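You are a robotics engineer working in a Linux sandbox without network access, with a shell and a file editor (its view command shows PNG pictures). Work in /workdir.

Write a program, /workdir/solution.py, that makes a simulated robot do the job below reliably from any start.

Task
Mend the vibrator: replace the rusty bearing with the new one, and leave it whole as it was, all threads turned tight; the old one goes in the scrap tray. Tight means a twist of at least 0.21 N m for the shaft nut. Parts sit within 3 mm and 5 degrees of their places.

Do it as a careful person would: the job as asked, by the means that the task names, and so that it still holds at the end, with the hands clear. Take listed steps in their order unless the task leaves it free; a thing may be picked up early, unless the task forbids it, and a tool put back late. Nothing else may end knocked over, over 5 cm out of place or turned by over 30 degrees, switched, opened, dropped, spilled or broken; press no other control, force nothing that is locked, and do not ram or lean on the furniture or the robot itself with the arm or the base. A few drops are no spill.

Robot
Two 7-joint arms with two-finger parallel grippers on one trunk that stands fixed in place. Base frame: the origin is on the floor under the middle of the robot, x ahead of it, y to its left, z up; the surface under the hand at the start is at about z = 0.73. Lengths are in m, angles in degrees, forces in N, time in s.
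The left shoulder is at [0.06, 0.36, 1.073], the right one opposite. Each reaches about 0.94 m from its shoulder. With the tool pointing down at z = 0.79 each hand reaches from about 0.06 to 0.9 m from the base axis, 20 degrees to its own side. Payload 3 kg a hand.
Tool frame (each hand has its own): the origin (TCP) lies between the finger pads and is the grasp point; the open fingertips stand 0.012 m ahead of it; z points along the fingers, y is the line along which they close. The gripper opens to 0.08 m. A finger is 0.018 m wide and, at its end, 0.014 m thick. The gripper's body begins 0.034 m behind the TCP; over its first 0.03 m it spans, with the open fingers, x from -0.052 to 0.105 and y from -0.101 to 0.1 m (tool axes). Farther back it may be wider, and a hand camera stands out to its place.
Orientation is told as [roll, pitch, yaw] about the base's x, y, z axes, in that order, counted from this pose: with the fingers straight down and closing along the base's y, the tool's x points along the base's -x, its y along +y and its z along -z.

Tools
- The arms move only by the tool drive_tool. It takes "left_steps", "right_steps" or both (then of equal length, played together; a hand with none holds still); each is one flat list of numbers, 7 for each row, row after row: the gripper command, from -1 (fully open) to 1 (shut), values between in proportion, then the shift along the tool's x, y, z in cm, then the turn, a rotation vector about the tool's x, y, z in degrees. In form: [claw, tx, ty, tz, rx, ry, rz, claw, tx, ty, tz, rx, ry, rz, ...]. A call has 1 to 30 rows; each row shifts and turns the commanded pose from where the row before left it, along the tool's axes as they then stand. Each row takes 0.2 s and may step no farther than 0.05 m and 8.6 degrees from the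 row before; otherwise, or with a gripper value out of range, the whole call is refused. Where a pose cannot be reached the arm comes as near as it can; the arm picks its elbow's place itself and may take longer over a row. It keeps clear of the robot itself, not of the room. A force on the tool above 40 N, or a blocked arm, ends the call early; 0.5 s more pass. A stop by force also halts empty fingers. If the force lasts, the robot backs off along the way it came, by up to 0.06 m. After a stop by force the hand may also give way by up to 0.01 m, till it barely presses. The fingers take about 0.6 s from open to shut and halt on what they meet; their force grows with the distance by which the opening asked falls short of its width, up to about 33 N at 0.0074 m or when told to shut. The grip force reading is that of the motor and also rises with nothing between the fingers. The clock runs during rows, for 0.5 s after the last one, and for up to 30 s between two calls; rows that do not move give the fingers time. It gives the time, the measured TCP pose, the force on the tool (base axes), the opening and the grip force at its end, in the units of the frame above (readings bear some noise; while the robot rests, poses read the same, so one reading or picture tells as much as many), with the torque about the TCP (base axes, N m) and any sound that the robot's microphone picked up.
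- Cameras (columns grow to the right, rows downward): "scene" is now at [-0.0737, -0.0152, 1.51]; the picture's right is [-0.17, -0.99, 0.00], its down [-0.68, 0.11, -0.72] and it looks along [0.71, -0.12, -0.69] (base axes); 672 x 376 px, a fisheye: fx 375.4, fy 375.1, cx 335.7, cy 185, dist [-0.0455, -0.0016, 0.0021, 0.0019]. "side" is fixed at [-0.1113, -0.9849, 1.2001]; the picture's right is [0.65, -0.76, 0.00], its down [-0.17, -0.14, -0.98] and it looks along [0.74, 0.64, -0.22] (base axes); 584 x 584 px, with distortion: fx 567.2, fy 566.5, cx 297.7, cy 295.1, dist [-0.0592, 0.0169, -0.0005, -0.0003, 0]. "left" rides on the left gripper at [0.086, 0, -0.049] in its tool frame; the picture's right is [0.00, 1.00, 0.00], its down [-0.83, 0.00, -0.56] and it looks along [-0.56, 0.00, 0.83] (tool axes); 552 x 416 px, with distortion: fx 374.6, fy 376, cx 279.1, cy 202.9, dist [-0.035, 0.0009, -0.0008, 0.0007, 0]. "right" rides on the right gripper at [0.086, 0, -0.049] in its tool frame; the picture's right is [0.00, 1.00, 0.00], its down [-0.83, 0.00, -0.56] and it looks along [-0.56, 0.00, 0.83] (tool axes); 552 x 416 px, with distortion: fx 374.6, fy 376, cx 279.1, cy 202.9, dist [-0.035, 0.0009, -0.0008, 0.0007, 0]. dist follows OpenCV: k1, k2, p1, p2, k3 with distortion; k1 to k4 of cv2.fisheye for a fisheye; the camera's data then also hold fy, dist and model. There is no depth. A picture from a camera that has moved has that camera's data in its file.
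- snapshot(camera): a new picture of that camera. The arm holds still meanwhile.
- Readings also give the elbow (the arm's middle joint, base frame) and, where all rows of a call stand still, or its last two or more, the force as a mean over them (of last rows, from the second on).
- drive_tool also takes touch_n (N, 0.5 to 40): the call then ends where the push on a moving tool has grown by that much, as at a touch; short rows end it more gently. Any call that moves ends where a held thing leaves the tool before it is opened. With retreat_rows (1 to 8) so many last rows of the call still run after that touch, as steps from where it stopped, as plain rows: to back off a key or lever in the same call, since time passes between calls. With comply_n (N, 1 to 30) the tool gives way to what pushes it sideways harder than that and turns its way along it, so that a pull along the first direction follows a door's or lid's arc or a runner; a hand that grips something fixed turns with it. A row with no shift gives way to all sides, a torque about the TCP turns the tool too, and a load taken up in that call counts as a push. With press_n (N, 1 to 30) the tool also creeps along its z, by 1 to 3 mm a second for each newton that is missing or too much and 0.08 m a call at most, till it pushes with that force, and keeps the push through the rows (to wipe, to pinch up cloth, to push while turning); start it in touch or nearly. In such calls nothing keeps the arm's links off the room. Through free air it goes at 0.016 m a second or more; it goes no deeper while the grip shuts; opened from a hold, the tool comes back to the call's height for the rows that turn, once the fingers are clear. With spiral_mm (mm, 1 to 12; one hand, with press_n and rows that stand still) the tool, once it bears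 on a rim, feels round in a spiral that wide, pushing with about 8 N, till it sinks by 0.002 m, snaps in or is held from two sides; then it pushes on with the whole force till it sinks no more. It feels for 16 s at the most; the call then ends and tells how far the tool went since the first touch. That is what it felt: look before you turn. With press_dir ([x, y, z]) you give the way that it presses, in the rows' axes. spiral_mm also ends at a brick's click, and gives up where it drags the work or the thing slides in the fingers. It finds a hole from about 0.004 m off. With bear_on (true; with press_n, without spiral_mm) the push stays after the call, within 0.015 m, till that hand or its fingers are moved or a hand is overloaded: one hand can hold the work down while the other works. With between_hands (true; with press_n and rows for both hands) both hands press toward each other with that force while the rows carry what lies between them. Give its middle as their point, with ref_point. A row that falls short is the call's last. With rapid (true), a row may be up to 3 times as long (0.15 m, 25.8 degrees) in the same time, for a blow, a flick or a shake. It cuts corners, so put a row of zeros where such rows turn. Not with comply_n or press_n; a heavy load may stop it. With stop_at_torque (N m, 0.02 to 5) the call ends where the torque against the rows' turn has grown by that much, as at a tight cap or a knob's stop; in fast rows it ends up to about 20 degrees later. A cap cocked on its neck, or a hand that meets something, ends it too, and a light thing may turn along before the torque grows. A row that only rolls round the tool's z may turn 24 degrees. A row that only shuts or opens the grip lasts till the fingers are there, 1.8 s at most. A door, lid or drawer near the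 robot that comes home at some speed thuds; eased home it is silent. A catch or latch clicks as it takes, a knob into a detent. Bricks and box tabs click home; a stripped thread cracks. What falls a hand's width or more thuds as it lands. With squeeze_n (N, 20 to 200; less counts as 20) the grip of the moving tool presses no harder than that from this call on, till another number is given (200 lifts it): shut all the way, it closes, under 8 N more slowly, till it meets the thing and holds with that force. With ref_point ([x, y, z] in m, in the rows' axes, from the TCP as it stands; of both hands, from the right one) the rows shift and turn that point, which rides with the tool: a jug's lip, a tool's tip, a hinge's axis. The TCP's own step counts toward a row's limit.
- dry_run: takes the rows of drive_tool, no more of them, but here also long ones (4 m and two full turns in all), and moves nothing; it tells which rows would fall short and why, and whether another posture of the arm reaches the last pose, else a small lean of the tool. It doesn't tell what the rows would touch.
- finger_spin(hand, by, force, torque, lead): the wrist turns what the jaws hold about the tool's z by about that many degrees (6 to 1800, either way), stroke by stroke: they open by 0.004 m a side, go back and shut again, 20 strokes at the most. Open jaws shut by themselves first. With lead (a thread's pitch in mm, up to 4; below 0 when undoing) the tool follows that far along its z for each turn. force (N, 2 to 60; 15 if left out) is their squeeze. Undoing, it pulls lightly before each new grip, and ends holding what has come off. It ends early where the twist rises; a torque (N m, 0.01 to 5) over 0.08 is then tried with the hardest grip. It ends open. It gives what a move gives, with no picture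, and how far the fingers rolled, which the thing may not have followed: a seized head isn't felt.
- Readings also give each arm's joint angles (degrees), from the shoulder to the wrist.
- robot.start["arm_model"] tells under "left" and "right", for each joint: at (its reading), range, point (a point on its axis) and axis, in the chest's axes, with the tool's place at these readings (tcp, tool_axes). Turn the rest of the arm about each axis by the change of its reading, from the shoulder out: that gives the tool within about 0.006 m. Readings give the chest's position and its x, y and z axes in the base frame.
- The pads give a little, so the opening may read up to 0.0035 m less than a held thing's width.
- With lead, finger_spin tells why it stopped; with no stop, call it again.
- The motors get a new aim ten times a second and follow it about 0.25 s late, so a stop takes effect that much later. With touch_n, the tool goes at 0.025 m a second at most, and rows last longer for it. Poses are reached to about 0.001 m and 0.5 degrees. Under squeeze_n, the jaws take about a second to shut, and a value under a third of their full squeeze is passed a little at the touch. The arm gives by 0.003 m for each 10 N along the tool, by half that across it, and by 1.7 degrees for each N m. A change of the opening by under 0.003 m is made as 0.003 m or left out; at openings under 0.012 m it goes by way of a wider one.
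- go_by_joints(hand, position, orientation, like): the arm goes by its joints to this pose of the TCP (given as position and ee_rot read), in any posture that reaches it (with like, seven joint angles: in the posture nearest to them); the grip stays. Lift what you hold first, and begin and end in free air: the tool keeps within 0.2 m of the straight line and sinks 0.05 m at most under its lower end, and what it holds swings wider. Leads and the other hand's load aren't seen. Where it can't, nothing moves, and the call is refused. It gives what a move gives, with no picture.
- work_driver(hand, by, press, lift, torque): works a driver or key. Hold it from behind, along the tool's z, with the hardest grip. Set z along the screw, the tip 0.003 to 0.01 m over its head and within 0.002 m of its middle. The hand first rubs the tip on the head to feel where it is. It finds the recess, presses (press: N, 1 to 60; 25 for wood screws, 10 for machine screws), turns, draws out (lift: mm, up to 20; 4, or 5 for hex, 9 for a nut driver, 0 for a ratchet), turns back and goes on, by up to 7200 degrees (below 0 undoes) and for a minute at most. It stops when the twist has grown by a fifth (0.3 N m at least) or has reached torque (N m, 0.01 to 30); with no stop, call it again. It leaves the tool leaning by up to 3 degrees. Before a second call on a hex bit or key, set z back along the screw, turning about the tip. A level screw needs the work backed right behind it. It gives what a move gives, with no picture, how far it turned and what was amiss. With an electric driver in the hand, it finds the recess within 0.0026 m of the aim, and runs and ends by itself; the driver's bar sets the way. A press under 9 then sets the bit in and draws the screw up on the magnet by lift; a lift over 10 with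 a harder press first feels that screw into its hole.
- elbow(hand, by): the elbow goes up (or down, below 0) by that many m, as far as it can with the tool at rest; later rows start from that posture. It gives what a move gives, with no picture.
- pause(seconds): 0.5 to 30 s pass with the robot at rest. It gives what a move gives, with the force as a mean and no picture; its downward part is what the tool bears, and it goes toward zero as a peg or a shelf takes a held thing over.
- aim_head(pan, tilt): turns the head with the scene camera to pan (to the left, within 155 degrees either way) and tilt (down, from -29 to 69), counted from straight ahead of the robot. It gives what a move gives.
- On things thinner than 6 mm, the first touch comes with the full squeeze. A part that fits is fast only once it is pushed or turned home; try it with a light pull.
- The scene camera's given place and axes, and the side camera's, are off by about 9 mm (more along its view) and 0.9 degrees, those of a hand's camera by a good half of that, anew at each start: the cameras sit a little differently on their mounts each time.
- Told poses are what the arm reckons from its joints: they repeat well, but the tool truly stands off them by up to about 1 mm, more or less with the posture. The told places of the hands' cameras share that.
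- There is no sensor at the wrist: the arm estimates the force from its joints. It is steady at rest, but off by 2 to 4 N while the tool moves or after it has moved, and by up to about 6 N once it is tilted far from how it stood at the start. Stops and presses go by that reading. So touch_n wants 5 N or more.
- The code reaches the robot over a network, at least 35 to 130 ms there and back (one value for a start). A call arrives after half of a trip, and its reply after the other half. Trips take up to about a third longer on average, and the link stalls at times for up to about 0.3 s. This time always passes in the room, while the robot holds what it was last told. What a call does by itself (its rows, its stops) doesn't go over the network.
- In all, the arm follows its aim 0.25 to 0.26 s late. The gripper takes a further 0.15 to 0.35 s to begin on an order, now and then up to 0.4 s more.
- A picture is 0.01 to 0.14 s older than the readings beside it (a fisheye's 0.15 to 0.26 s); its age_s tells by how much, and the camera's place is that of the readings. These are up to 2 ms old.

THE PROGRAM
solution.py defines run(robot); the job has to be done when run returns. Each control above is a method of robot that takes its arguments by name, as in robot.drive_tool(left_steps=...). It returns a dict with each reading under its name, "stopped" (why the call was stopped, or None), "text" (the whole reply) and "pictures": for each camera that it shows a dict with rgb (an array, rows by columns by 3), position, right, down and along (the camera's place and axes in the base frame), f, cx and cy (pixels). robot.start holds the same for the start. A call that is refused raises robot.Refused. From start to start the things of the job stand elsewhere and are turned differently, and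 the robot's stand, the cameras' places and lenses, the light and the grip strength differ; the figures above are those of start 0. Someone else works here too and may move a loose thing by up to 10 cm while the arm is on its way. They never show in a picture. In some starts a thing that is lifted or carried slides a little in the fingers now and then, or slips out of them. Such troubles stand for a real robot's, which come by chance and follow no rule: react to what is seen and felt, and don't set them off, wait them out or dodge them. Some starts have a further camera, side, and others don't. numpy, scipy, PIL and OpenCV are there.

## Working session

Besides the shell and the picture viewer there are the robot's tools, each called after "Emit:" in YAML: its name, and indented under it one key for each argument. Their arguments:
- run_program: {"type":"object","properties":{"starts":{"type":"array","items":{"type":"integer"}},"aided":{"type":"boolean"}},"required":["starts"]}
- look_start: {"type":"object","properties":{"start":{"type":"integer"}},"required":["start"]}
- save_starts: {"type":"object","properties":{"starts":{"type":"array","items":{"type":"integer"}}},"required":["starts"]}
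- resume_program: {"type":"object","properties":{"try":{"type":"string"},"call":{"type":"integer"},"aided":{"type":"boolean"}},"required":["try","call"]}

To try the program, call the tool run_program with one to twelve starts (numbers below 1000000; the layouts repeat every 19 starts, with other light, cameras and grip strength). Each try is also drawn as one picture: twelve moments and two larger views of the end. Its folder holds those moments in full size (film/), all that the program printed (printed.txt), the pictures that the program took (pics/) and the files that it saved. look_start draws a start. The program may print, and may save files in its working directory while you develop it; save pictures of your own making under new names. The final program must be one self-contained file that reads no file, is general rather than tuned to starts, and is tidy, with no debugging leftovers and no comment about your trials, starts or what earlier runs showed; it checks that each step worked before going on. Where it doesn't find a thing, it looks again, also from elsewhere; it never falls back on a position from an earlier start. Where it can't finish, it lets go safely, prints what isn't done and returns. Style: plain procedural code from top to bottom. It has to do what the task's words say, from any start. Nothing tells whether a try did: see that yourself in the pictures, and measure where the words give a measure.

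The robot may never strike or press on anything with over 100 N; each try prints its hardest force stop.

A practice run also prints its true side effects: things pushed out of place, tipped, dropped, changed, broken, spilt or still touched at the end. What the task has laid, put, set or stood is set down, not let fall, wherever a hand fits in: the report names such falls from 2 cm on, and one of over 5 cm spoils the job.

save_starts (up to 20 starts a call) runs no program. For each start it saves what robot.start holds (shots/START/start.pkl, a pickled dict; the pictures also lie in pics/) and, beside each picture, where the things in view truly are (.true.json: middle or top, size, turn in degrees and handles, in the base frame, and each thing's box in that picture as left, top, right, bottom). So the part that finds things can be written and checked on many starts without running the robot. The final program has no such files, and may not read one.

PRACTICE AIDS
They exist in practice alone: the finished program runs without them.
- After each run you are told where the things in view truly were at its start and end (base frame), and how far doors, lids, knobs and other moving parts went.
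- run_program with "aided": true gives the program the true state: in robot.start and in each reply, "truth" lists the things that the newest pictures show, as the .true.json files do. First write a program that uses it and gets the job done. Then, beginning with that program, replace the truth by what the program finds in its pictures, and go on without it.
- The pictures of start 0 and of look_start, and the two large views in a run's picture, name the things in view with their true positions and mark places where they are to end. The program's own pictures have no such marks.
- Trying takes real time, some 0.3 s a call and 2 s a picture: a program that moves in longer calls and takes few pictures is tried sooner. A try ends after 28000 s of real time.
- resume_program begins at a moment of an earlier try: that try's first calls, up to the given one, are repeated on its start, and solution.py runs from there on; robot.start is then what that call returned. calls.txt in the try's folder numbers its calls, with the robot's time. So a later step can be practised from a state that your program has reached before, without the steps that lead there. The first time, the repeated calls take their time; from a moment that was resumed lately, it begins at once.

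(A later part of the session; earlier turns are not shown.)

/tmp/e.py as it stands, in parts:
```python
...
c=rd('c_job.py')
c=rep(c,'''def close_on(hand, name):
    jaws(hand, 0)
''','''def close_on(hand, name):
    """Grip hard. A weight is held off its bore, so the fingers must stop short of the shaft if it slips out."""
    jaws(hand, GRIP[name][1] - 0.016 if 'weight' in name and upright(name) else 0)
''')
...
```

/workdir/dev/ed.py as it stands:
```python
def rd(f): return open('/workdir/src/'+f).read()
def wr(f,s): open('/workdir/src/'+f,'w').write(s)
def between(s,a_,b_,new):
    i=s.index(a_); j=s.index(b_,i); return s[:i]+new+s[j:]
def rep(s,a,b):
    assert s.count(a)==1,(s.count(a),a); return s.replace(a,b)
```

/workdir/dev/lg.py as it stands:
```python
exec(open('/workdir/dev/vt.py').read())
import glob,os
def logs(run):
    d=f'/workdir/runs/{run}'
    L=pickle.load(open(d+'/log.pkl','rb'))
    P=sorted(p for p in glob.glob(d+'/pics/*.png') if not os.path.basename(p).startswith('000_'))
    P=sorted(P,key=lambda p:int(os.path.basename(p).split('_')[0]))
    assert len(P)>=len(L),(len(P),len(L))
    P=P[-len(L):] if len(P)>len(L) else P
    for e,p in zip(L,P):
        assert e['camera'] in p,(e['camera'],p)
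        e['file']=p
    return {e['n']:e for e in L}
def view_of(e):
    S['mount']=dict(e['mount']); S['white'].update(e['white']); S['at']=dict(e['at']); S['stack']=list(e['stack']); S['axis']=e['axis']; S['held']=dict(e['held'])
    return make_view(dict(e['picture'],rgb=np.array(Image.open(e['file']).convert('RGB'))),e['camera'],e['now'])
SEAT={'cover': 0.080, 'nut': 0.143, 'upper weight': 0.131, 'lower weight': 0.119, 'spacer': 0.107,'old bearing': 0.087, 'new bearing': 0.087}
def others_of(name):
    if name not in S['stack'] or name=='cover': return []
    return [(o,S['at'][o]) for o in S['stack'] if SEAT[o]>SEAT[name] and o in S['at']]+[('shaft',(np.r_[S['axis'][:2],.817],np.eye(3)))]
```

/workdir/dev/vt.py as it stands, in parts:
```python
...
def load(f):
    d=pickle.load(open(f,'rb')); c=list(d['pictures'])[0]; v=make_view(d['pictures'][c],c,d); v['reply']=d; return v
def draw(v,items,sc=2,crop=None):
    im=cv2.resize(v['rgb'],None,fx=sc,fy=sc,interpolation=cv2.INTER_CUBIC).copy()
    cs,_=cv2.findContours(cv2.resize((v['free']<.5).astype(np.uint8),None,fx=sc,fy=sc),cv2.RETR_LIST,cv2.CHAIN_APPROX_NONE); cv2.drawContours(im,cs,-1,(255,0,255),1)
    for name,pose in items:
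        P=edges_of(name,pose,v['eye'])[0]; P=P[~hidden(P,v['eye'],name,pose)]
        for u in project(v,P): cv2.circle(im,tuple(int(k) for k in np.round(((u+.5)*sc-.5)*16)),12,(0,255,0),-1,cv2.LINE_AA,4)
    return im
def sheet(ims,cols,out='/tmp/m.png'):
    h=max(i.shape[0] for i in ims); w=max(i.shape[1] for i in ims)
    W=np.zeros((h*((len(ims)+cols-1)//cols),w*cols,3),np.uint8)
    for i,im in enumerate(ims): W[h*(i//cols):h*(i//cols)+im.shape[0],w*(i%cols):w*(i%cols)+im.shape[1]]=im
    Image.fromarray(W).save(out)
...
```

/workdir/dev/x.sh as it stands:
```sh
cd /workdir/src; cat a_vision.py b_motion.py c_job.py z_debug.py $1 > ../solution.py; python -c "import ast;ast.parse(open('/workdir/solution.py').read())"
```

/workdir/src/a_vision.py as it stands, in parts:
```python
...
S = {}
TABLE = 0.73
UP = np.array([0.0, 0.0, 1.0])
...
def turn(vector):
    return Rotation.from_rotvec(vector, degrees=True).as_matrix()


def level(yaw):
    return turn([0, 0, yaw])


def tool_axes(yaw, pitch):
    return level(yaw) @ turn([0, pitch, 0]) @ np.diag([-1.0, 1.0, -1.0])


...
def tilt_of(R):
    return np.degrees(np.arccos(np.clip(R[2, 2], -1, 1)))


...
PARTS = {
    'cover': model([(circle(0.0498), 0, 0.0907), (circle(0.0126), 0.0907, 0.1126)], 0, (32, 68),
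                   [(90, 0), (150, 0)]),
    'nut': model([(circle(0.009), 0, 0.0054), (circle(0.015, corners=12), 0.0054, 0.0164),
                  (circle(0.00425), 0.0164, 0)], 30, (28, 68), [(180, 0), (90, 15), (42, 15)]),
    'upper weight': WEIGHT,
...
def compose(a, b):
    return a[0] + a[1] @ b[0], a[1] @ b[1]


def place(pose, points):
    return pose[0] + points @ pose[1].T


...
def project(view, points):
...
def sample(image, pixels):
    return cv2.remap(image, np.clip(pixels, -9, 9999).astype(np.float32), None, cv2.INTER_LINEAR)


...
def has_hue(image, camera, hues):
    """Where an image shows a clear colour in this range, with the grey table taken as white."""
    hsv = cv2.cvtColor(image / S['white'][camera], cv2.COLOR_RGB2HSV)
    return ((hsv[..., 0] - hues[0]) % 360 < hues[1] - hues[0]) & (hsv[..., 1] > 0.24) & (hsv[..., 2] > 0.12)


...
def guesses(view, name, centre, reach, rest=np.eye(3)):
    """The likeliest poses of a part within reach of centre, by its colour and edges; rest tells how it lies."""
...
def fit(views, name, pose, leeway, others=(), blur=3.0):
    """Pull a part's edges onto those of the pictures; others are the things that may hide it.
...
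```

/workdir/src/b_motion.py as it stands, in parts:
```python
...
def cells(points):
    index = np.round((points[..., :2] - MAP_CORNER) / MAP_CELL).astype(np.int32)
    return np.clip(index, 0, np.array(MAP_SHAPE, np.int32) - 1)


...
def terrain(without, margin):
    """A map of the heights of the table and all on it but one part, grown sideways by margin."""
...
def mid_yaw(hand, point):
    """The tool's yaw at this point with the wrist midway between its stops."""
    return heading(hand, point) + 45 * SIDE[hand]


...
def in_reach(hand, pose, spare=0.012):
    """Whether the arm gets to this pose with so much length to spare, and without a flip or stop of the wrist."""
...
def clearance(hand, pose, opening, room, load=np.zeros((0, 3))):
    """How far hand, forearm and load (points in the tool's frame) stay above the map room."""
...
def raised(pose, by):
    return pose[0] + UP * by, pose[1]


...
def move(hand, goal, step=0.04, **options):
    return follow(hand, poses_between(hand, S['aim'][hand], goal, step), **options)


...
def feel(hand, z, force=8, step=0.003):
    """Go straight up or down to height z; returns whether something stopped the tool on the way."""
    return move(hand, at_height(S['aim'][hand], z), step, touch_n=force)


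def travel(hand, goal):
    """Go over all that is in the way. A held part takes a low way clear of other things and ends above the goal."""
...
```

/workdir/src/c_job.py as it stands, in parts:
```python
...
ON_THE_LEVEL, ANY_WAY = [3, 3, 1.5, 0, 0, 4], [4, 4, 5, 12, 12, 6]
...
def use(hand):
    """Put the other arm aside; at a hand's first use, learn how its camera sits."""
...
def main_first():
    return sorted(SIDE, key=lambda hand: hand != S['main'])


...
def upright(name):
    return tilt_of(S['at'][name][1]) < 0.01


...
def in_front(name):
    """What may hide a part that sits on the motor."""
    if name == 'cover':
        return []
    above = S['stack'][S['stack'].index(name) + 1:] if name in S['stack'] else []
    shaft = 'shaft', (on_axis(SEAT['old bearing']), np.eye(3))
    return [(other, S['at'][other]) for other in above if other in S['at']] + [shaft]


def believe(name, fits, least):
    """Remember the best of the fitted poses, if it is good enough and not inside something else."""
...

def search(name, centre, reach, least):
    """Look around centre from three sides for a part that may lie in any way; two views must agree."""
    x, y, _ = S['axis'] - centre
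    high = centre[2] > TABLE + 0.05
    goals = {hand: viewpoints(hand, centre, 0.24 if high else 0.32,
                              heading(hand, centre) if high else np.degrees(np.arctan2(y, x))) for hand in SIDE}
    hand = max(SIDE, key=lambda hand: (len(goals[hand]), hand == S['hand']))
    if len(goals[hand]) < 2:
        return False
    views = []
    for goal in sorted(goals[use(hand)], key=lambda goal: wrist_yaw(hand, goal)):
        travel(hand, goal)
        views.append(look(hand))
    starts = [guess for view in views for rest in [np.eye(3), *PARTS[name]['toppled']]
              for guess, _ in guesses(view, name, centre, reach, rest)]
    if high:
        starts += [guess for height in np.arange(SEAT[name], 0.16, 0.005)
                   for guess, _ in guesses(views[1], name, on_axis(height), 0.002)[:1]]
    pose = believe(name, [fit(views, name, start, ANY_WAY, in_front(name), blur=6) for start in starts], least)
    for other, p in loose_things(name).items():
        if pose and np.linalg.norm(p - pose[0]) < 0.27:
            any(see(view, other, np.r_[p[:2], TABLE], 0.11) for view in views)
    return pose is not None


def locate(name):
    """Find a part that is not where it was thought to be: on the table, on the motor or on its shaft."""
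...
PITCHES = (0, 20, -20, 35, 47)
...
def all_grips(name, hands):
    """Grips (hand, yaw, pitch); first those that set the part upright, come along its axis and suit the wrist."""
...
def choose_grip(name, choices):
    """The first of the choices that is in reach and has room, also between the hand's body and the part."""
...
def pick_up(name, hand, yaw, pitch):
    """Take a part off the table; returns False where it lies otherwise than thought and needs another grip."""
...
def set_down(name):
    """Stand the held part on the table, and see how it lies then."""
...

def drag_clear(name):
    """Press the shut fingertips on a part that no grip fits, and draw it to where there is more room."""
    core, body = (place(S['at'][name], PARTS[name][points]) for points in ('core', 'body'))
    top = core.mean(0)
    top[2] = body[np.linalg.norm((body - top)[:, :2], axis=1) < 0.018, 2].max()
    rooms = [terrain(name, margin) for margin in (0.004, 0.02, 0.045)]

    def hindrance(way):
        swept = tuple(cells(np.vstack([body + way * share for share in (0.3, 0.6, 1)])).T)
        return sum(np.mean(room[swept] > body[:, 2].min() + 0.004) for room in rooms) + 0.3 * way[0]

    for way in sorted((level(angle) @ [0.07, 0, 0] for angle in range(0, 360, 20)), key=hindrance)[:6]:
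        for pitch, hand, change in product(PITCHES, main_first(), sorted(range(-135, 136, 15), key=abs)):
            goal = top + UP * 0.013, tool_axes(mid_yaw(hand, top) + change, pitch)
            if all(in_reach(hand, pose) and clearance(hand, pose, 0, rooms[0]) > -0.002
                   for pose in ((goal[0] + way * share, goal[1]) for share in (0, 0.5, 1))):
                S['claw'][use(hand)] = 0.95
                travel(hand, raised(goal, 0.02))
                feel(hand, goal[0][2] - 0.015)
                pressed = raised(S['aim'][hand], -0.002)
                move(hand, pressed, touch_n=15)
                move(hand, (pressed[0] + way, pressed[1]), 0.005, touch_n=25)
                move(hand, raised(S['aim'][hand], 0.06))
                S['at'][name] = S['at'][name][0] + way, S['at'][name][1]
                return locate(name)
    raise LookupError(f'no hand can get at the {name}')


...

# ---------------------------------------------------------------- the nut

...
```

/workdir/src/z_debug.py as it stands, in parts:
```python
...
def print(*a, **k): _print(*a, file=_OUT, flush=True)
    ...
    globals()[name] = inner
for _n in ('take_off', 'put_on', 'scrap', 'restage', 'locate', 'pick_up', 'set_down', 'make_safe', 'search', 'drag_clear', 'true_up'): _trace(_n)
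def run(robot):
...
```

```bash
cd /workdir; sed -n 20,75p runs/032_start204/trace.txt | cut -c1-220
```

```text
#19 [33] look<spot_part<survey<run PIC right
      find cover [729.8, -149.8, 809.3] yaw -0.4 tilt 0.0 q 0.85 [0.29, 0.16, 0.14, 0.14] 
#20 [33] look<glance<glance<persist PIC scene
== take_off ['cover']
#21 [36] follow<travel<lift_off<take_off r n=7  p [0.7299, -0.1493, 0.9408] e [0.0, 0.2, -0.2] F [0.8, 1.5, 0.3] Mz 0.07 o 0.0499 g 0.0 
#22 [38] follow<move<feel<<genexpr> r n=8 {'touch_n': 8} p [0.7296, -0.1495, 0.9156] e [0.0, 0.2, -0.2] F [0.7, 0.2, 1.5] Mz 0.06 o 0.0499 g 0.1 
#23 [38] look<lift_off<take_off<persist PIC right
      find cover [729.7, -149.8, 809.4] yaw 1.2 tilt 0.0 q 0.77 [] 
#24 [39] follow<move<settle<lift_off r n=2  p [0.7297, -0.1495, 0.9167] e [0.0, 0.1, 1.3] F [0.2, 0.3, -0.2] Mz 0.05 o 0.0499 g 0.0 
#25 [40] jaws<close_on<lift_off<take_off r n=2  p [0.7297, -0.1499, 0.9167] e [-0.1, 0.2, 1.3] F [-0.4, -2.3, 0.4] Mz 0.11 o 0.025 g 43.3 
#26 [43] follow<move<lift_off<take_off r n=10 {'touch_n': 40} p [0.7297, -0.1494, 0.9339] e [0.1, 0.1, 1.3] F [0.5, -0.8, 0.8] Mz -0.04 o 0.0237 g 42.8  heard: pop
#27 [47] follow<move<feel<<genexpr> r n=16 {'touch_n': 12} p [0.7297, -0.1496, 1.0062] e [-0.1, 0.2, 1.3] F [0.2, 1.1, -4.4] Mz -0.05 o 0.0237 g 43.3 
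== set_down ['cover']
#28 [49] follow<travel<set_down<take_off r n=23  p [0.6829, -0.2146, 1.0032] e [0.0, 0.0, 1.3] F [1.2, 1.3, 1.0] Mz 0.03 o 0.0 g 31.0 stopped in row 6 (right hand): the held thing left the tool;  is now the measured one 
Trouble with the cover: stopped in row 6 (right hand): the held thing left the tool.
== make_safe []
#29 [50] jaws<let_go<make_safe<persist r n=2  p [0.6827, -0.2145, 1.0029] e [0.0, 0.1, 1.3] F [1.4, 1.4, 0.9] Mz 0.04 o 0.0499 g 0.2 
== locate ['cover']
== search ['cover', 0.17, 0.6]
#30 [52] follow<travel<search<<genexpr> r n=7  p [0.591, -0.2288, 0.9465] e [0.0, 0.1, 9.1] F [0.6, 0.4, -0.2] Mz 0.0 o 0.0499 g 0.0 
#31 [52] look<search<<genexpr><locate PIC right
#32 [55] follow<travel<search<<genexpr> r n=9  p [0.6284, -0.2901, 0.9467] e [0.1, 0.1, 54.2] F [-0.8, 0.8, -1.2] Mz 0.04 o 0.0499 g 0.0 
#33 [55] look<search<<genexpr><locate PIC right
#34 [57] follow<travel<search<<genexpr> r n=9  p [0.6977, -0.3066, 0.9467] e [0.2, -0.3, 99.4] F [-0.7, 1.1, -1.5] Mz 0.05 o 0.0499 g 0.1 
#35 [57] look<search<<genexpr><locate PIC right
      find cover  [] NONE
== search ['cover', 0.06, 0.6]
#36 [62] follow<travel<search<<genexpr> r n=19  p [0.6869, -0.1277, 1.015] e [0.1, -0.1, -27.5] F [0.8, -0.8, -1.0] Mz 0.14 o 0.0499 g 0.0 
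#37 [62] look<search<<genexpr><locate PIC right
#38 [64] follow<travel<search<<genexpr> r n=9  p [0.6839, -0.1645, 1.015] e [0.1, -0.1, 17.4] F [-0.4, 0.8, 0.0] Mz 0.01 o 0.0499 g 0.0 
#39 [64] look<search<<genexpr><locate PIC right
#40 [67] follow<travel<search<<genexpr> r n=9  p [0.7077, -0.1927, 1.015] e [0.2, 0.2, 62.6] F [-0.2, 0.5, 0.1] Mz 0.0 o 0.0499 g 0.1 
#41 [67] look<search<<genexpr><locate PIC right
      find cover [707.2, -201.0, 970.7] yaw -155.2 tilt 150.7 q 0.20 | [714.3, -150.4, 863.7] yaw 2.7 tilt 1.6 q 0.20 [0.2, 0.18, 0.18, 0.17] NONE
== search ['cover', 0.06, 0.6]
#42 [72] follow<travel<search<<genexpr> r n=15  p [0.6867, -0.1272, 0.9751] e [0.2, 0.1, -27.4] F [0.6, 0.4, -0.3] Mz 0.01 o 0.0499 g 0.0 
#43 [72] look<search<<genexpr><locate PIC right
#44 [74] follow<travel<search<<genexpr> r n=9  p [0.6837, -0.1646, 0.9751] e [0.1, 0.1, 17.4] F [0.2, 0.4, -0.1] Mz 0.01 o 0.0499 g 0.2 
#45 [74] look<search<<genexpr><locate PIC right
#46 [77] follow<travel<search<<genexpr> r n=9  p [0.7079, -0.1927, 0.9751] e [-0.1, 0.0, 62.4] F [-0.9, 0.1, -1.8] Mz 0.07 o 0.0499 g 0.0 
#47 [77] look<search<<genexpr><locate PIC right
      find cover [766.1, -126.0, 927.4] yaw -121.7 tilt 149.1 q 0.25 | [772.3, -146.3, 930.6] yaw 163.2 tilt 150.6 q 0.25 [0.25, 0.22, 0.22, 0.2] NONE
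== search ['cover', 0.17, 0.6]
#48 [82] follow<travel<search<<genexpr> r n=11  p [0.5268, -0.2738, 0.9462] e [0.2, 0.0, 2.5] F [0.4, 0.2, -1.1] Mz -0.02 o 0.0499 g 0.2 
#49 [82] look<search<<genexpr><locate PIC right
#50 [84] follow<travel<search<<genexpr> r n=9  p [0.5567, -0.3386, 0.9464] e [0.1, 0.0, 47.6] F [-0.3, 1.3, -0.3] Mz -0.01 o 0.0499 g 0.1 
#51 [84] look<search<<genexpr><locate PIC right
#52 [87] follow<travel<search<<genexpr> r n=9  p [0.6242, -0.3635, 0.9465] e [0.2, 0.0, 92.5] F [0.1, 0.7, -1.6] Mz 0.06 o 0.0499 g 0.2 
#53 [87] look<search<<genexpr><locate PIC right
      find cover [686.1, -424.7, 834.1] yaw -24.0 tilt 148.2 q 0.13 | [697.1, -416.9, 731.8] yaw 1.1 tilt 1.7 q 0.13 [0.13, 0.12, 0.11, 0.1] NONE
== search ['cover', 0.17, 0.6]
#54 [93] follow<travel<search<<genexpr> r n=21  p [0.7774, -0.2012, 0.9467] e [0.0, -0.1, -47.7] F [0.0, 0.5, -0.8] Mz -0.08 o 0.0499 g 0.0 
#55 [93] look<search<<genexpr><locate PIC right
#56 [95] follow<travel<search<<genexpr> r n=9  p [0.7468, -0.2666, 0.946] e [0.1, 0.1, -2.5] F [0.9, 1.6, 0.0] Mz 0.07 o 0.0499 g 0.1 
#57 [95] look<search<<genexpr><locate PIC right
#58 [98] follow<travel<search<<genexpr> r n=10  p [0.7713, -0.3331, 0.9463] e [0.2, 0.1, 42.6] F [-0.5, 0.3, 1.4] Mz 0.04 o 0.0499 g 0.1 
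```

View /workdir/runs/032_start204/film.png

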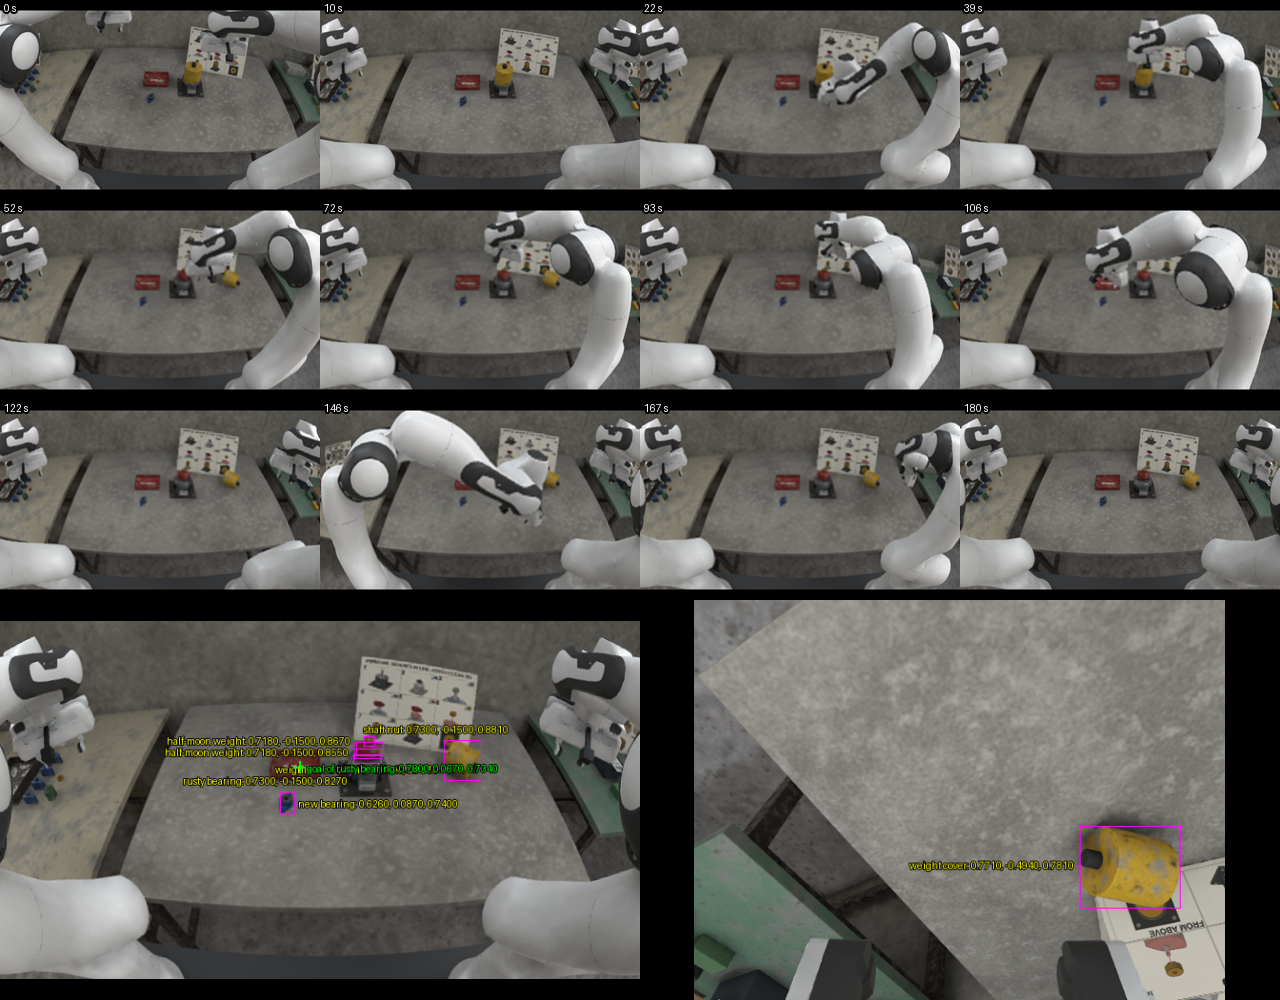

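```bash
cd /workdir; cat > /tmp/v1.py <<'EOF'
exec(open('/workdir/dev/lg.py').read())
L=logs('032_start204')
es=[L[n] for n in (96,98,100)]
vs=[view_of(e) for e in es]
name,fits,out=es[-1]['finds'][0]
print(out[0], out[1][:,2])
ims=[draw(v,[('cover',out)],sc=1) for v in vs]
centre=np.array([.84,-.51,.73])
for v in vs:
    for g,s in guesses(v,'cover',centre,.17,PARTS['cover']['toppled'][0]):
        p,q=fit(vs,'cover',g,[4,4,5,12,12,6],[],blur=6)
        print(g[0],g[1][:,2].round(2),round(s,2),'->',p[0],p[1][:,2].round(2),round(q,2))
flip=(out[0]+out[1][:,2]*0.0907,out[1]@turn([180,0,0]))
p,q=fit(vs,'cover',flip,[4,4,5,12,12,6],[],blur=6); print(p[0],q)
ims+=[draw(v,[('cover',p)],sc=1) for v in vs]
sheet(ims,3)
EOF
python /tmp/v1.py
```

```text
[ 0.7477 -0.5183  0.7802] [0.6972 0.7168 0.0111]
[ 0.7503 -0.5194  0.7797] [0.67 0.74 0.  ] 0.52 -> [ 0.7478 -0.5183  0.7801] [0.7  0.72 0.01] 0.76
[ 0.8101 -0.4522  0.7797] [-0.67 -0.74  0.  ] 0.52 -> [ 0.811  -0.4532  0.7812] [-0.7  -0.72 -0.01] 0.72
[ 0.7354 -0.5101  0.7797] [0.81 0.59 0.  ] 0.46 -> [ 0.7478 -0.5183  0.7802] [0.7  0.72 0.01] 0.76
[ 0.8175 -0.4652  0.7797] [-0.81 -0.59  0.  ] 0.45 -> [ 0.8111 -0.4532  0.7812] [-0.7  -0.72 -0.01] 0.73
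[ 0.7503 -0.5175  0.7797] [0.67 0.74 0.  ] 0.7 -> [ 0.7478 -0.5183  0.7801] [0.7  0.72 0.01] 0.76
[ 0.8101 -0.4503  0.7797] [-0.67 -0.74  0.  ] 0.69 -> [ 0.811  -0.4532  0.7812] [-0.7  -0.72 -0.01] 0.72
[ 0.8231 -0.4652  0.7797] [-0.81 -0.59  0.  ] 0.57 -> [ 0.8111 -0.4532  0.7812] [-0.7  -0.72 -0.01] 0.73
[ 0.7372 -0.525   0.7797] [0.74 0.67 0.  ] 0.54 -> [ 0.7478 -0.5183  0.7801] [0.7  0.72 0.01] 0.76
[ 0.8082 -0.4503  0.7797] [-0.67 -0.74  0.  ] 0.61 -> [ 0.811  -0.4532  0.7812] [-0.7  -0.72 -0.01] 0.72
[ 0.7484 -0.5175  0.7797] [0.67 0.74 0.  ] 0.54 -> [ 0.7478 -0.5183  0.7801] [0.7  0.72 0.01] 0.76
[ 0.8231 -0.4652  0.7797] [-0.81 -0.59  0.  ] 0.45 -> [ 0.8111 -0.4532  0.7812] [-0.7  -0.72 -0.01] 0.73
[ 0.7316 -0.5306  0.7797] [0.74 0.67 0.  ] 0.38 -> [ 0.7349 -0.5282  0.7791] [0.74 0.67 0.07] 0.18
[ 0.8111 -0.4532  0.7812] 0.7258379559356002
```

View /tmp/m.png

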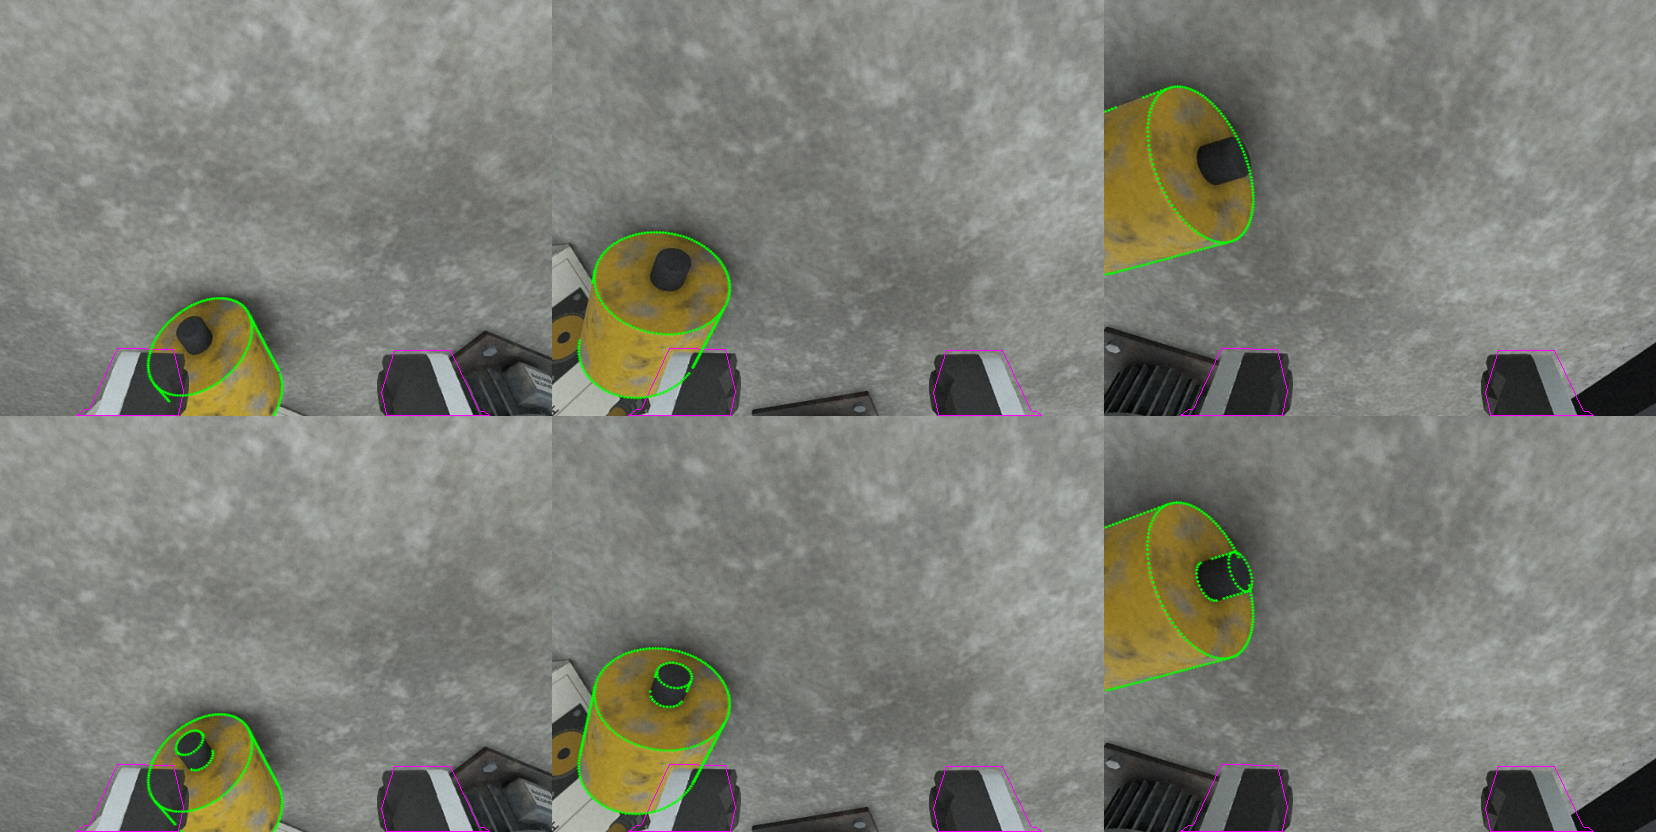

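```bash
cd /workdir; cat > /tmp/v2.py <<'EOF'
exec(open('/workdir/dev/lg.py').read())
cases=[]
for d in sorted(glob.glob('/workdir/runs/0[123]*')):
    run=d.split('/')[-1]
    try: T=open(d+'/trace.txt').read()
    except: continue
    import re
    if not re.search(r'find cover \[.*?\] yaw \S+ tilt (8\d|9\d|1[45]\d)\.\d q 0\.[5-9]',T): continue
    try: L=logs(run)
    except Exception as e: print(run,'ERR'); continue
    ns=sorted(L)
    for i,n in enumerate(ns):
        e=L[n]
        if e['who'][:2]==['look','search']:
            for f in e['finds'][:1]:
                if f[0]=='cover' and f[2] is not None and tilt_of(f[2][1])>30:
                    group=[L[m] for m in ns[max(0,i-2):i+1] if L[m]['who'][:2]==['look','search'] and (m==n or not L[m]['finds'])]
                    cases.append((run,n,group,f[2]))
print([(r,n,round(tilt_of(p[1]))) for r,n,g,p in cases])
pickle.dump(cases,open('/tmp/cov.pkl','wb'))
ims=[]
for r,n,g,p in cases[:40]:
    v=view_of(g[len(g)//2]); im=draw(v,[('cover',p)],sc=1); c=project(v,place(p,UP*.05)).astype(int)
    im=np.pad(im,((130,130),(130,130),(0,0))); c=np.clip(c,0,[551,415]); im=im[c[1]:c[1]+260,c[0]:c[0]+260].copy()
    im=cv2.resize(im,(200,200)); cv2.putText(im,f'{r[:3]}/{r[9:]} {n}',(2,12),0,.45,(255,255,255)); ims.append(im)
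sheet(ims,8)
EOF
python /tmp/v2.py
```

```text
[('022_start12', 39, 90), ('023_start13', 57, 90), ('023_start13', 72, 90), ('023_start16', 121, 90), ('023_start16', 131, 90), ('031_start173', 66, 151), ('031_start173', 78, 150), ('031_start173', 89, 150), ('031_start173', 100, 150), ('031_start173', 111, 150), ('031_start173', 122, 150), ('031_start173', 133, 150), ('031_start173', 144, 150), ('031_start173', 155, 150), ('031_start176', 401, 90), ('031_start176', 418, 90), ('031_start181', 96, 150), ('031_start181', 108, 150), ('031_start181', 117, 150), ('031_start181', 130, 150), ('031_start181', 145, 150), ('031_start181', 162, 150), ('031_start181', 179, 150), ('031_start181', 196, 150), ('031_start181', 211, 150), ('032_start204', 100, 89)]
```

View /tmp/m.png

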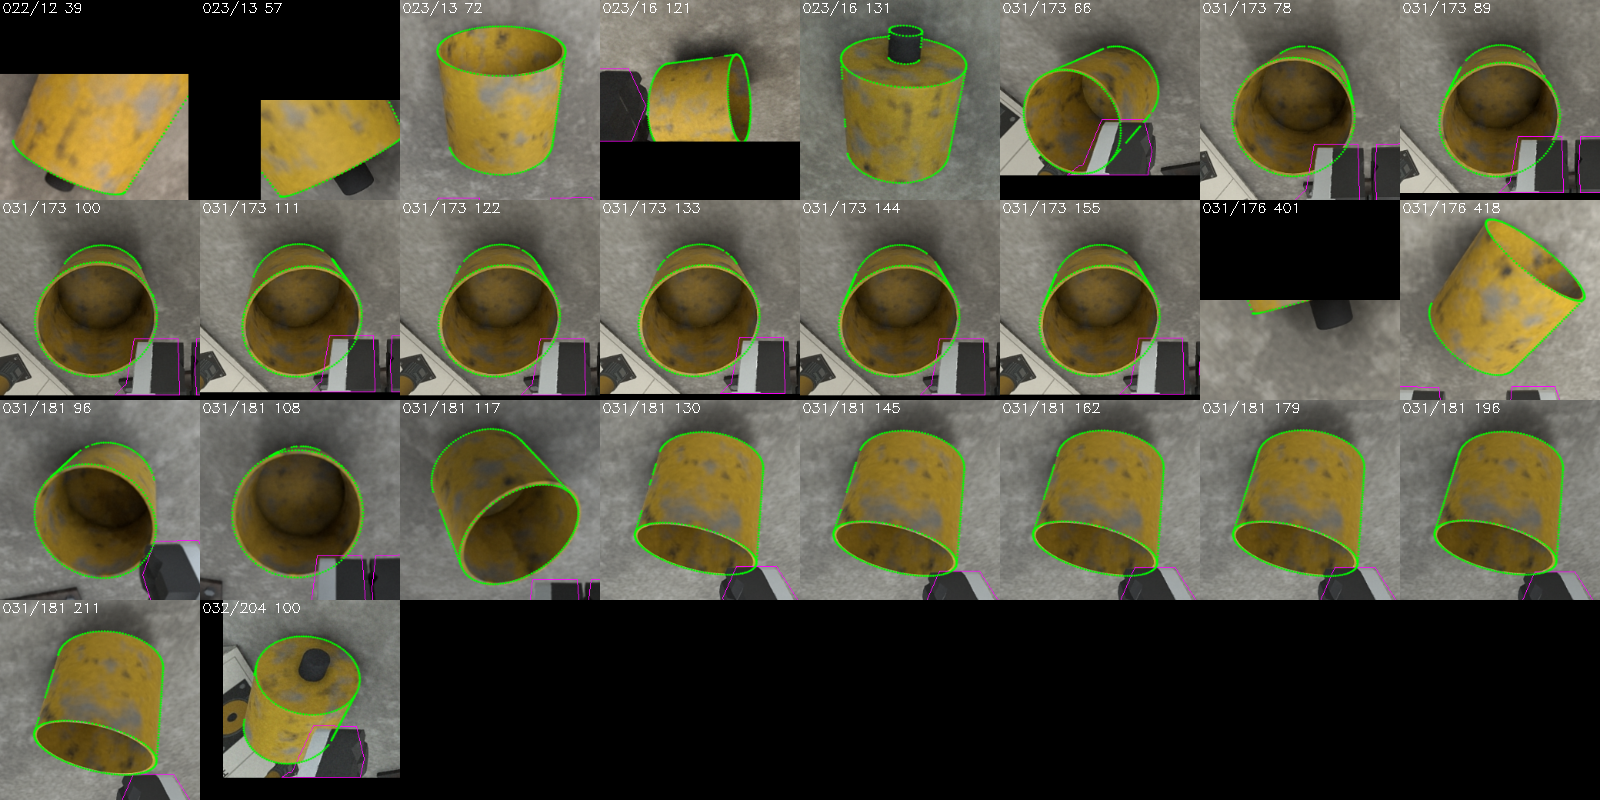

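```bash
cd /workdir; cat > /tmp/e4.py <<'EOF'
exec(open('/workdir/dev/ed.py').read())
s=rd('c_job.py')
s=rep(s,'''def search(name, centre, reach, least):''','''def knob_shows(views, pose):
    """The share of the views that show the cover's dark grey knob where this pose has it."""
    shares = []
    for view in views:
        pixels = project(view, place(pose, np.outer([0.1, 0.105, 0.11], UP)))[None]
        colours = sample(view['image'], pixels)
        dark = (colours < 0.55 * S['white'][view['camera']]).all(2) & ~has_hue(colours, view['camera'], (20, 70))
        shares.append(dark * sample(view['free'], pixels))
    return np.mean(shares)


def search(name, centre, reach, least):''')
s=rep(s,'''    pose = believe(name, [fit(views, name, start, ANY_WAY, in_front(name), blur=6) for start in starts], least)
''','''    if name == 'cover':
        starts += [compose(start, (UP * 0.0907, turn([180, 0, 0]))) for start in starts if start[1][2, 2] < 0.5]
    fits = [fit(views, name, start, ANY_WAY, in_front(name), blur=6) for start in starts]
    if name == 'cover':
        fits = [(pose, quality * (1 + 0.4 * knob_shows(views, pose))) for pose, quality in fits]
    pose = believe(name, fits, least)
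''')
wr('c_job.py',s)
EOF
python /tmp/e4.py
cat > /tmp/v3.py <<'EOF'
exec(open('/workdir/dev/lg.py').read())
s=open('/workdir/src/c_job.py').read(); i=s.index('def knob_shows'); exec(s[i:s.index('def search')])
cases=pickle.load(open('/tmp/cov.pkl','rb'))
for r,n,g,p in cases:
    if tilt_of(p[1])>120 and n not in (66,96,117): continue
    vs=[view_of(e) for e in g]
    out=[]
    for st in (p,compose(p, (UP * 0.0907, turn([180, 0, 0])))):
        q,k=fit(vs,'cover',st,[4,4,5,12,12,6],[],blur=6); out.append((round(k,2),round(float(knob_shows(vs,q)),2),round(float(k*(1+.4*knob_shows(vs,q))),2)))
    print(r,n,len(vs),round(tilt_of(p[1])),out)
EOF
python /tmp/v3.py
```

```text
022_start12 39 3 90 [(0.66, 0.0, 0.66), (0.72, 0.56, 0.88)]
023_start13 57 3 90 [(0.66, 0.0, 0.66), (0.77, 1.0, 1.07)]
023_start13 72 3 90 [(0.78, 0.0, 0.78), (0.63, 0.0, 0.63)]
023_start16 121 2 90 [(0.79, 0.0, 0.79), (0.66, 0.33, 0.74)]
023_start16 131 3 90 [(0.69, 1.0, 0.97), (0.66, 0.11, 0.69)]
031_start173 66 3 151 [(0.8, 0.0, 0.8), (0.63, 0.0, 0.63)]
031_start176 401 3 90 [(0.67, 0.0, 0.67), (0.71, 1.0, 0.99)]
031_start176 418 3 90 [(0.78, 0.22, 0.85), (0.62, 0.0, 0.62)]
031_start181 96 3 150 [(0.68, 0.0, 0.68), (0.55, 0.0, 0.55)]
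031_start181 117 2 150 [(0.58, 0.17, 0.62), (0.52, 0.0, 0.52)]
032_start204 100 3 89 [(0.76, 0.0, 0.76), (0.73, 1.0, 1.02)]
```

```bash
cd /workdir; cat > /tmp/e5.py <<'EOF'
exec(open('/workdir/dev/ed.py').read())
s=rd('c_job.py')
s=rep(s,"colours < 0.55 *","colours < 0.45 *")
s=between(s,'def drag_clear(name):','# ---------------------------------------------------------------- the nut','''def fingertips_over(name, point, way):
    """Bring shut fingertips over a point from which they can go this way; returns the hand, if there is one."""
    room = terrain(name, 0.004)
    for pitch, hand, change in product(PITCHES, main_first(), sorted(range(-135, 136, 15), key=abs)):
        axes = tool_axes(mid_yaw(hand, point) + change, pitch)
        poses = [(point + way * share, axes) for share in (0, 0.5, 1)]
        if all(in_reach(hand, pose) and clearance(hand, pose, 0, room) > -0.002 for pose in poses):
            S['claw'][use(hand)] = 0.95
            travel(hand, raised(poses[0], 0.02))
            return hand
    return None


def sweep(hand, name, way):
    """Move a part this way with the fingertips, and see how it lies then."""
    move(hand, (S['aim'][hand][0] + way, S['aim'][hand][1]), 0.005, touch_n=25)
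    move(hand, raised(S['aim'][hand], 0.06))
    S['at'][name] = S['at'][name][0] + way, S['at'][name][1]
    locate(name)


def tip_over(name):
    """Push the cover, which stands mouth up, on the way that it leans till it falls on its side."""
    p, R = S['at'][name]
    for change in (0, 30, -30, 60, -60):
        ahead = level(np.degrees(np.arctan2(-R[1, 2], -R[0, 2])) + change)[:, 0]
        start, way = np.r_[p[:2], TABLE + 0.112] - 0.085 * ahead, 0.097 * ahead + 0.028 * UP
        if hand := fingertips_over(name, start, way):
            feel(hand, start[2])
            return sweep(hand, name, way)
    raise LookupError(f'no hand can get at the {name}')


def drag_clear(name):
    """Press the fingertips on a part that no grip fits, and draw it to where there is more room."""
    core, body = (place(S['at'][name], PARTS[name][points]) for points in ('core', 'body'))
    top = core.mean(0)
    aside = np.linalg.norm((body - top)[:, :2], axis=1)
    top[2] = body[aside < max(0.018, aside.min() + 0.01), 2].max()
    rooms = [terrain(name, margin) for margin in (0.004, 0.02, 0.045)]

    def hindrance(way):
        swept = tuple(cells(np.vstack([body + way * share for share in (0.3, 0.6, 1)])).T)
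        return sum(np.mean(room[swept] > body[:, 2].min() + 0.004) for room in rooms) + 0.3 * way[0]

    for way in sorted((level(angle) @ [0.07, 0, 0] for angle in range(0, 360, 20)), key=hindrance)[:6]:
        if hand := fingertips_over(name, top + UP * 0.013, way):
            feel(hand, top[2] - 0.002)
            move(hand, raised(S['aim'][hand], -0.002), touch_n=15)
            return sweep(hand, name, way)
    raise LookupError(f'no hand can get at the {name}')


def restage(name):
    """Move a part that lies awkwardly to a free place, where it stands upright."""
    for _ in range(8):
        if name in S['stack']:
            raise RuntimeError(f'the {name} is back on the shaft')
        grip = choose_grip(name, all_grips(name, main_first()))
        if name == 'cover' and tilt_of(S['at'][name][1]) > 130:
            tip_over(name)
        elif grip is None:
            drag_clear(name)
        elif pick_up(name, *grip):
            set_down(name)
            if upright(name):
                return
    raise LookupError(f'the {name} cannot be set upright')


''')
wr('c_job.py',s)
s=rd('a_vision.py')
s=rep(s,"[(90, 0), (150, 0)]","[(90, 0), (150, 0), (180, 0)]")
wr('a_vision.py',s)
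s=rd('z_debug.py')
s=rep(s,"'drag_clear', ","'drag_clear', 'tip_over', ")
wr('z_debug.py',s)
EOF
python /tmp/e5.py; python /tmp/v3.py; cat dev/x.sh; grep -n "^== \|^Trouble\|DROP\|find new\|held new\|T new" runs/031_start175/trace.txt | awk '/DROP new/{f=1} f' | cut -c1-190 | head -70
```

```text
022_start12 39 3 90 [(0.66, 0.0, 0.66), (0.72, 0.56, 0.88)]
023_start13 57 3 90 [(0.66, 0.0, 0.66), (0.77, 1.0, 1.07)]
023_start13 72 3 90 [(0.78, 0.0, 0.78), (0.63, 0.0, 0.63)]
023_start16 121 2 90 [(0.79, 0.0, 0.79), (0.66, 0.0, 0.66)]
023_start16 131 3 90 [(0.69, 0.89, 0.94), (0.66, 0.11, 0.69)]
031_start173 66 3 151 [(0.8, 0.0, 0.8), (0.63, 0.0, 0.63)]
031_start176 401 3 90 [(0.67, 0.0, 0.67), (0.71, 1.0, 0.99)]
031_start176 418 3 90 [(0.78, 0.22, 0.85), (0.62, 0.0, 0.62)]
031_start181 96 3 150 [(0.68, 0.0, 0.68), (0.55, 0.0, 0.55)]
031_start181 117 2 150 [(0.58, 0.0, 0.58), (0.52, 0.0, 0.52)]
032_start204 100 3 89 [(0.76, 0.0, 0.76), (0.73, 1.0, 1.02)]
cd /workdir/src; cat a_vision.py b_motion.py c_job.py z_debug.py $1 > ../solution.py; python -c "import ast;ast.parse(open('/workdir/solution.py').read())"
340:DROP new bearing r=0.277 h=0.018 [0.519 0.225 0.748]
341:Trouble with the new bearing: induced.
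342:== make_safe []
345:== locate ['new bearing']
346:== search ['new bearing', 0.17]
349:        T new bearing [0.518, 0.231, 0.74] 136.0 0
354:      find new bearing [518.3, 230.6, 729.7] yaw 136.3 tilt 0.3 q 0.80 | [518.4, 230.5, 737.6] yaw 15.2 tilt 179.0 q 0.65 [0.65, 0.47, 0.45, 0.42] 
357:== put_on ['new bearing']
358:== restage ['new bearing']
359:== pick_up ['new bearing', 'right', np.float64(456.3267662865604), 0]
365:      find new bearing [518.4, 231.3, 729.5] yaw 136.5 tilt 0.0 q 0.69 [0.14, 0.13, 0.09] 
371:== set_down ['new bearing']
374:        T new bearing [0.439, 0.12, 0.76] 90.0 0
375:      held new bearing [439.8, 120.9, 749.7] yaw 90.0 tilt 0.3  change [0.7, -0.0, -0.0] yaw 0.2 tilt 0.4
380:        T new bearing [0.44, 0.12, 0.74] 91.0 0
381:      find new bearing [439.6, 120.0, 729.4] yaw 90.9 tilt 0.0 q 0.67 [0.18, 0.14, 0.13] 
382:== pick_up ['new bearing', 'right', np.float64(125.90288464995756), 42]
385:      find new bearing [439.1, 119.9, 729.5] yaw 91.0 tilt 0.0 q 0.79 [0.25, 0.19, 0.15] 
391:DROP new bearing r=0.019 h=0.171 [0.662 0.005 0.901]
392:Trouble with the new bearing: induced.
393:== make_safe []
396:== locate ['new bearing']
397:== search ['new bearing', 0.06]
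404:      find new bearing  [] NONE
405:== search ['new bearing', 0.06]
412:      find new bearing  [] NONE
413:== search ['new bearing', 0.17]
420:      find new bearing [512.9, 36.9, 750.2] yaw -45.0 tilt 177.6 q 0.20 | [513.0, 30.6, 724.1] yaw 60.7 tilt 11.8 q 0.19 [0.19, 0.18, 0.18, 0.16] NONE
421:== search ['new bearing', 0.17]
429:      find new bearing  [] NONE
430:== search ['new bearing', 0.17]
436:      find new bearing  [] NONE
437:== search ['new bearing', 0.17]
444:      find new bearing [496.8, 20.9, 749.2] yaw 156.2 tilt 179.0 q 0.72 | [496.8, 21.1, 741.2] yaw 24.4 tilt 1.2 q 0.39 [0.39, 0.3, 0.26, 0.24] 
454:== put_on ['new bearing']
455:== restage ['new bearing']
456:== pick_up ['new bearing', 'left', np.float64(-155.17906035600524), 35]
461:      find new bearing [496.4, 20.3, 749.2] yaw 155.7 tilt 179.0 q 0.76 [0.29, 0.15, 0.13, 0.1] 
466:== set_down ['new bearing']
469:        T new bearing [0.352, 0.057, 0.785] -155.0 108
470:      held new bearing [360.6, 61.1, 788.7] yaw 24.3 tilt 108.0  change [-0.0, 0.1, -0.8] yaw -0.1 tilt 0.9
474:== locate ['new bearing']
475:== search ['new bearing', 0.17]
481:        T new bearing [0.303, 0.038, 0.74] -168.0 180
486:      find new bearing [303.0, 38.4, 749.4] yaw 154.8 tilt 179.5 q 0.74 | [288.0, 39.8, 753.5] yaw -25.0 tilt 106.5 q 0.38 [0.38, 0.32, 0.31, 0.3] 
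491:== pick_up ['new bearing', 'right', np.float64(172.1652892912373), -20]
496:      find new bearing [302.2, 38.0, 749.1] yaw 154.7 tilt 179.5 q 0.70 [0.2, 0.15, 0.13, 0.12] 
501:== set_down ['new bearing']
504:        T new bearing [0.449, 0.119, 0.787] -92.0 88
505:      held new bearing [444.5, 119.5, 779.9] yaw 148.0 tilt 81.5  change [-5.2, -2.5, 3.8] yaw 1.6 tilt 8.6
508:        T new bearing [0.446, 0.118, 0.792] -92.0 88
509:      held new bearing [441.0, 119.4, 785.8] yaw 147.9 tilt 81.6  change [0.2, -0.0, -0.0] yaw 0.0 tilt 0.1
513:== locate ['new bearing']
514:== search ['new bearing', 0.17]
523:      find new bearing [469.7, 151.5, 749.6] yaw -53.5 tilt 179.2 q 0.75 | [469.9, 151.4, 741.4] yaw 54.4 tilt 1.3 q 0.39 [0.39, 0.35, 0.32, 0.31] 
526:== pick_up ['new bearing', 'left', np.float64(34.729963586307534), -20]
531:      find new bearing [469.6, 151.4, 750.0] yaw -53.4 tilt 179.2 q 0.72 [0.16, 0.14, 0.13, 0.12] 
537:== set_down ['new bearing']
540:        T new bearing [0.352, 0.054, 0.787] -50.0 88
541:      held new bearing [354.4, 56.2, 778.4] yaw 9.2 tilt 77.9  change [-8.5, -2.6, 6.5] yaw 3.8 tilt 14.0
544:        T new bearing [0.358, 0.058, 0.795] -50.0 88
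545:      held new bearing [360.1, 60.3, 786.6] yaw 9.1 tilt 77.9  change [-0.3, 0.4, -0.0] yaw -0.1 tilt 0.1
549:== locate ['new bearing']
550:== search ['new bearing', 0.17]
558:      find new bearing [352.5, 18.3, 749.8] yaw 172.2 tilt 179.9 q 0.75 | [353.1, 17.6, 746.6] yaw -145.6 tilt 101.8 q 0.34 [0.34, 0.31, 0.3, 0.28] 
566:== pick_up ['new bearing', 'right', np.float64(90.55737989113831), 0]
571:      find new bearing [352.4, 18.8, 748.9] yaw 172.2 tilt 179.9 q 0.67 [0.16, 0.13, 0.12, 0.06] 
576:== set_down ['new bearing']
579:        T new bearing [0.446, 0.114, 0.784] -92.0 109
581:      held new bearing [439.6, 119.7, 786.4] yaw 155.8 tilt 109.1 UNCLEAR change [0.0, 0.0, 0.0] yaw 0.0 tilt 0.0
```

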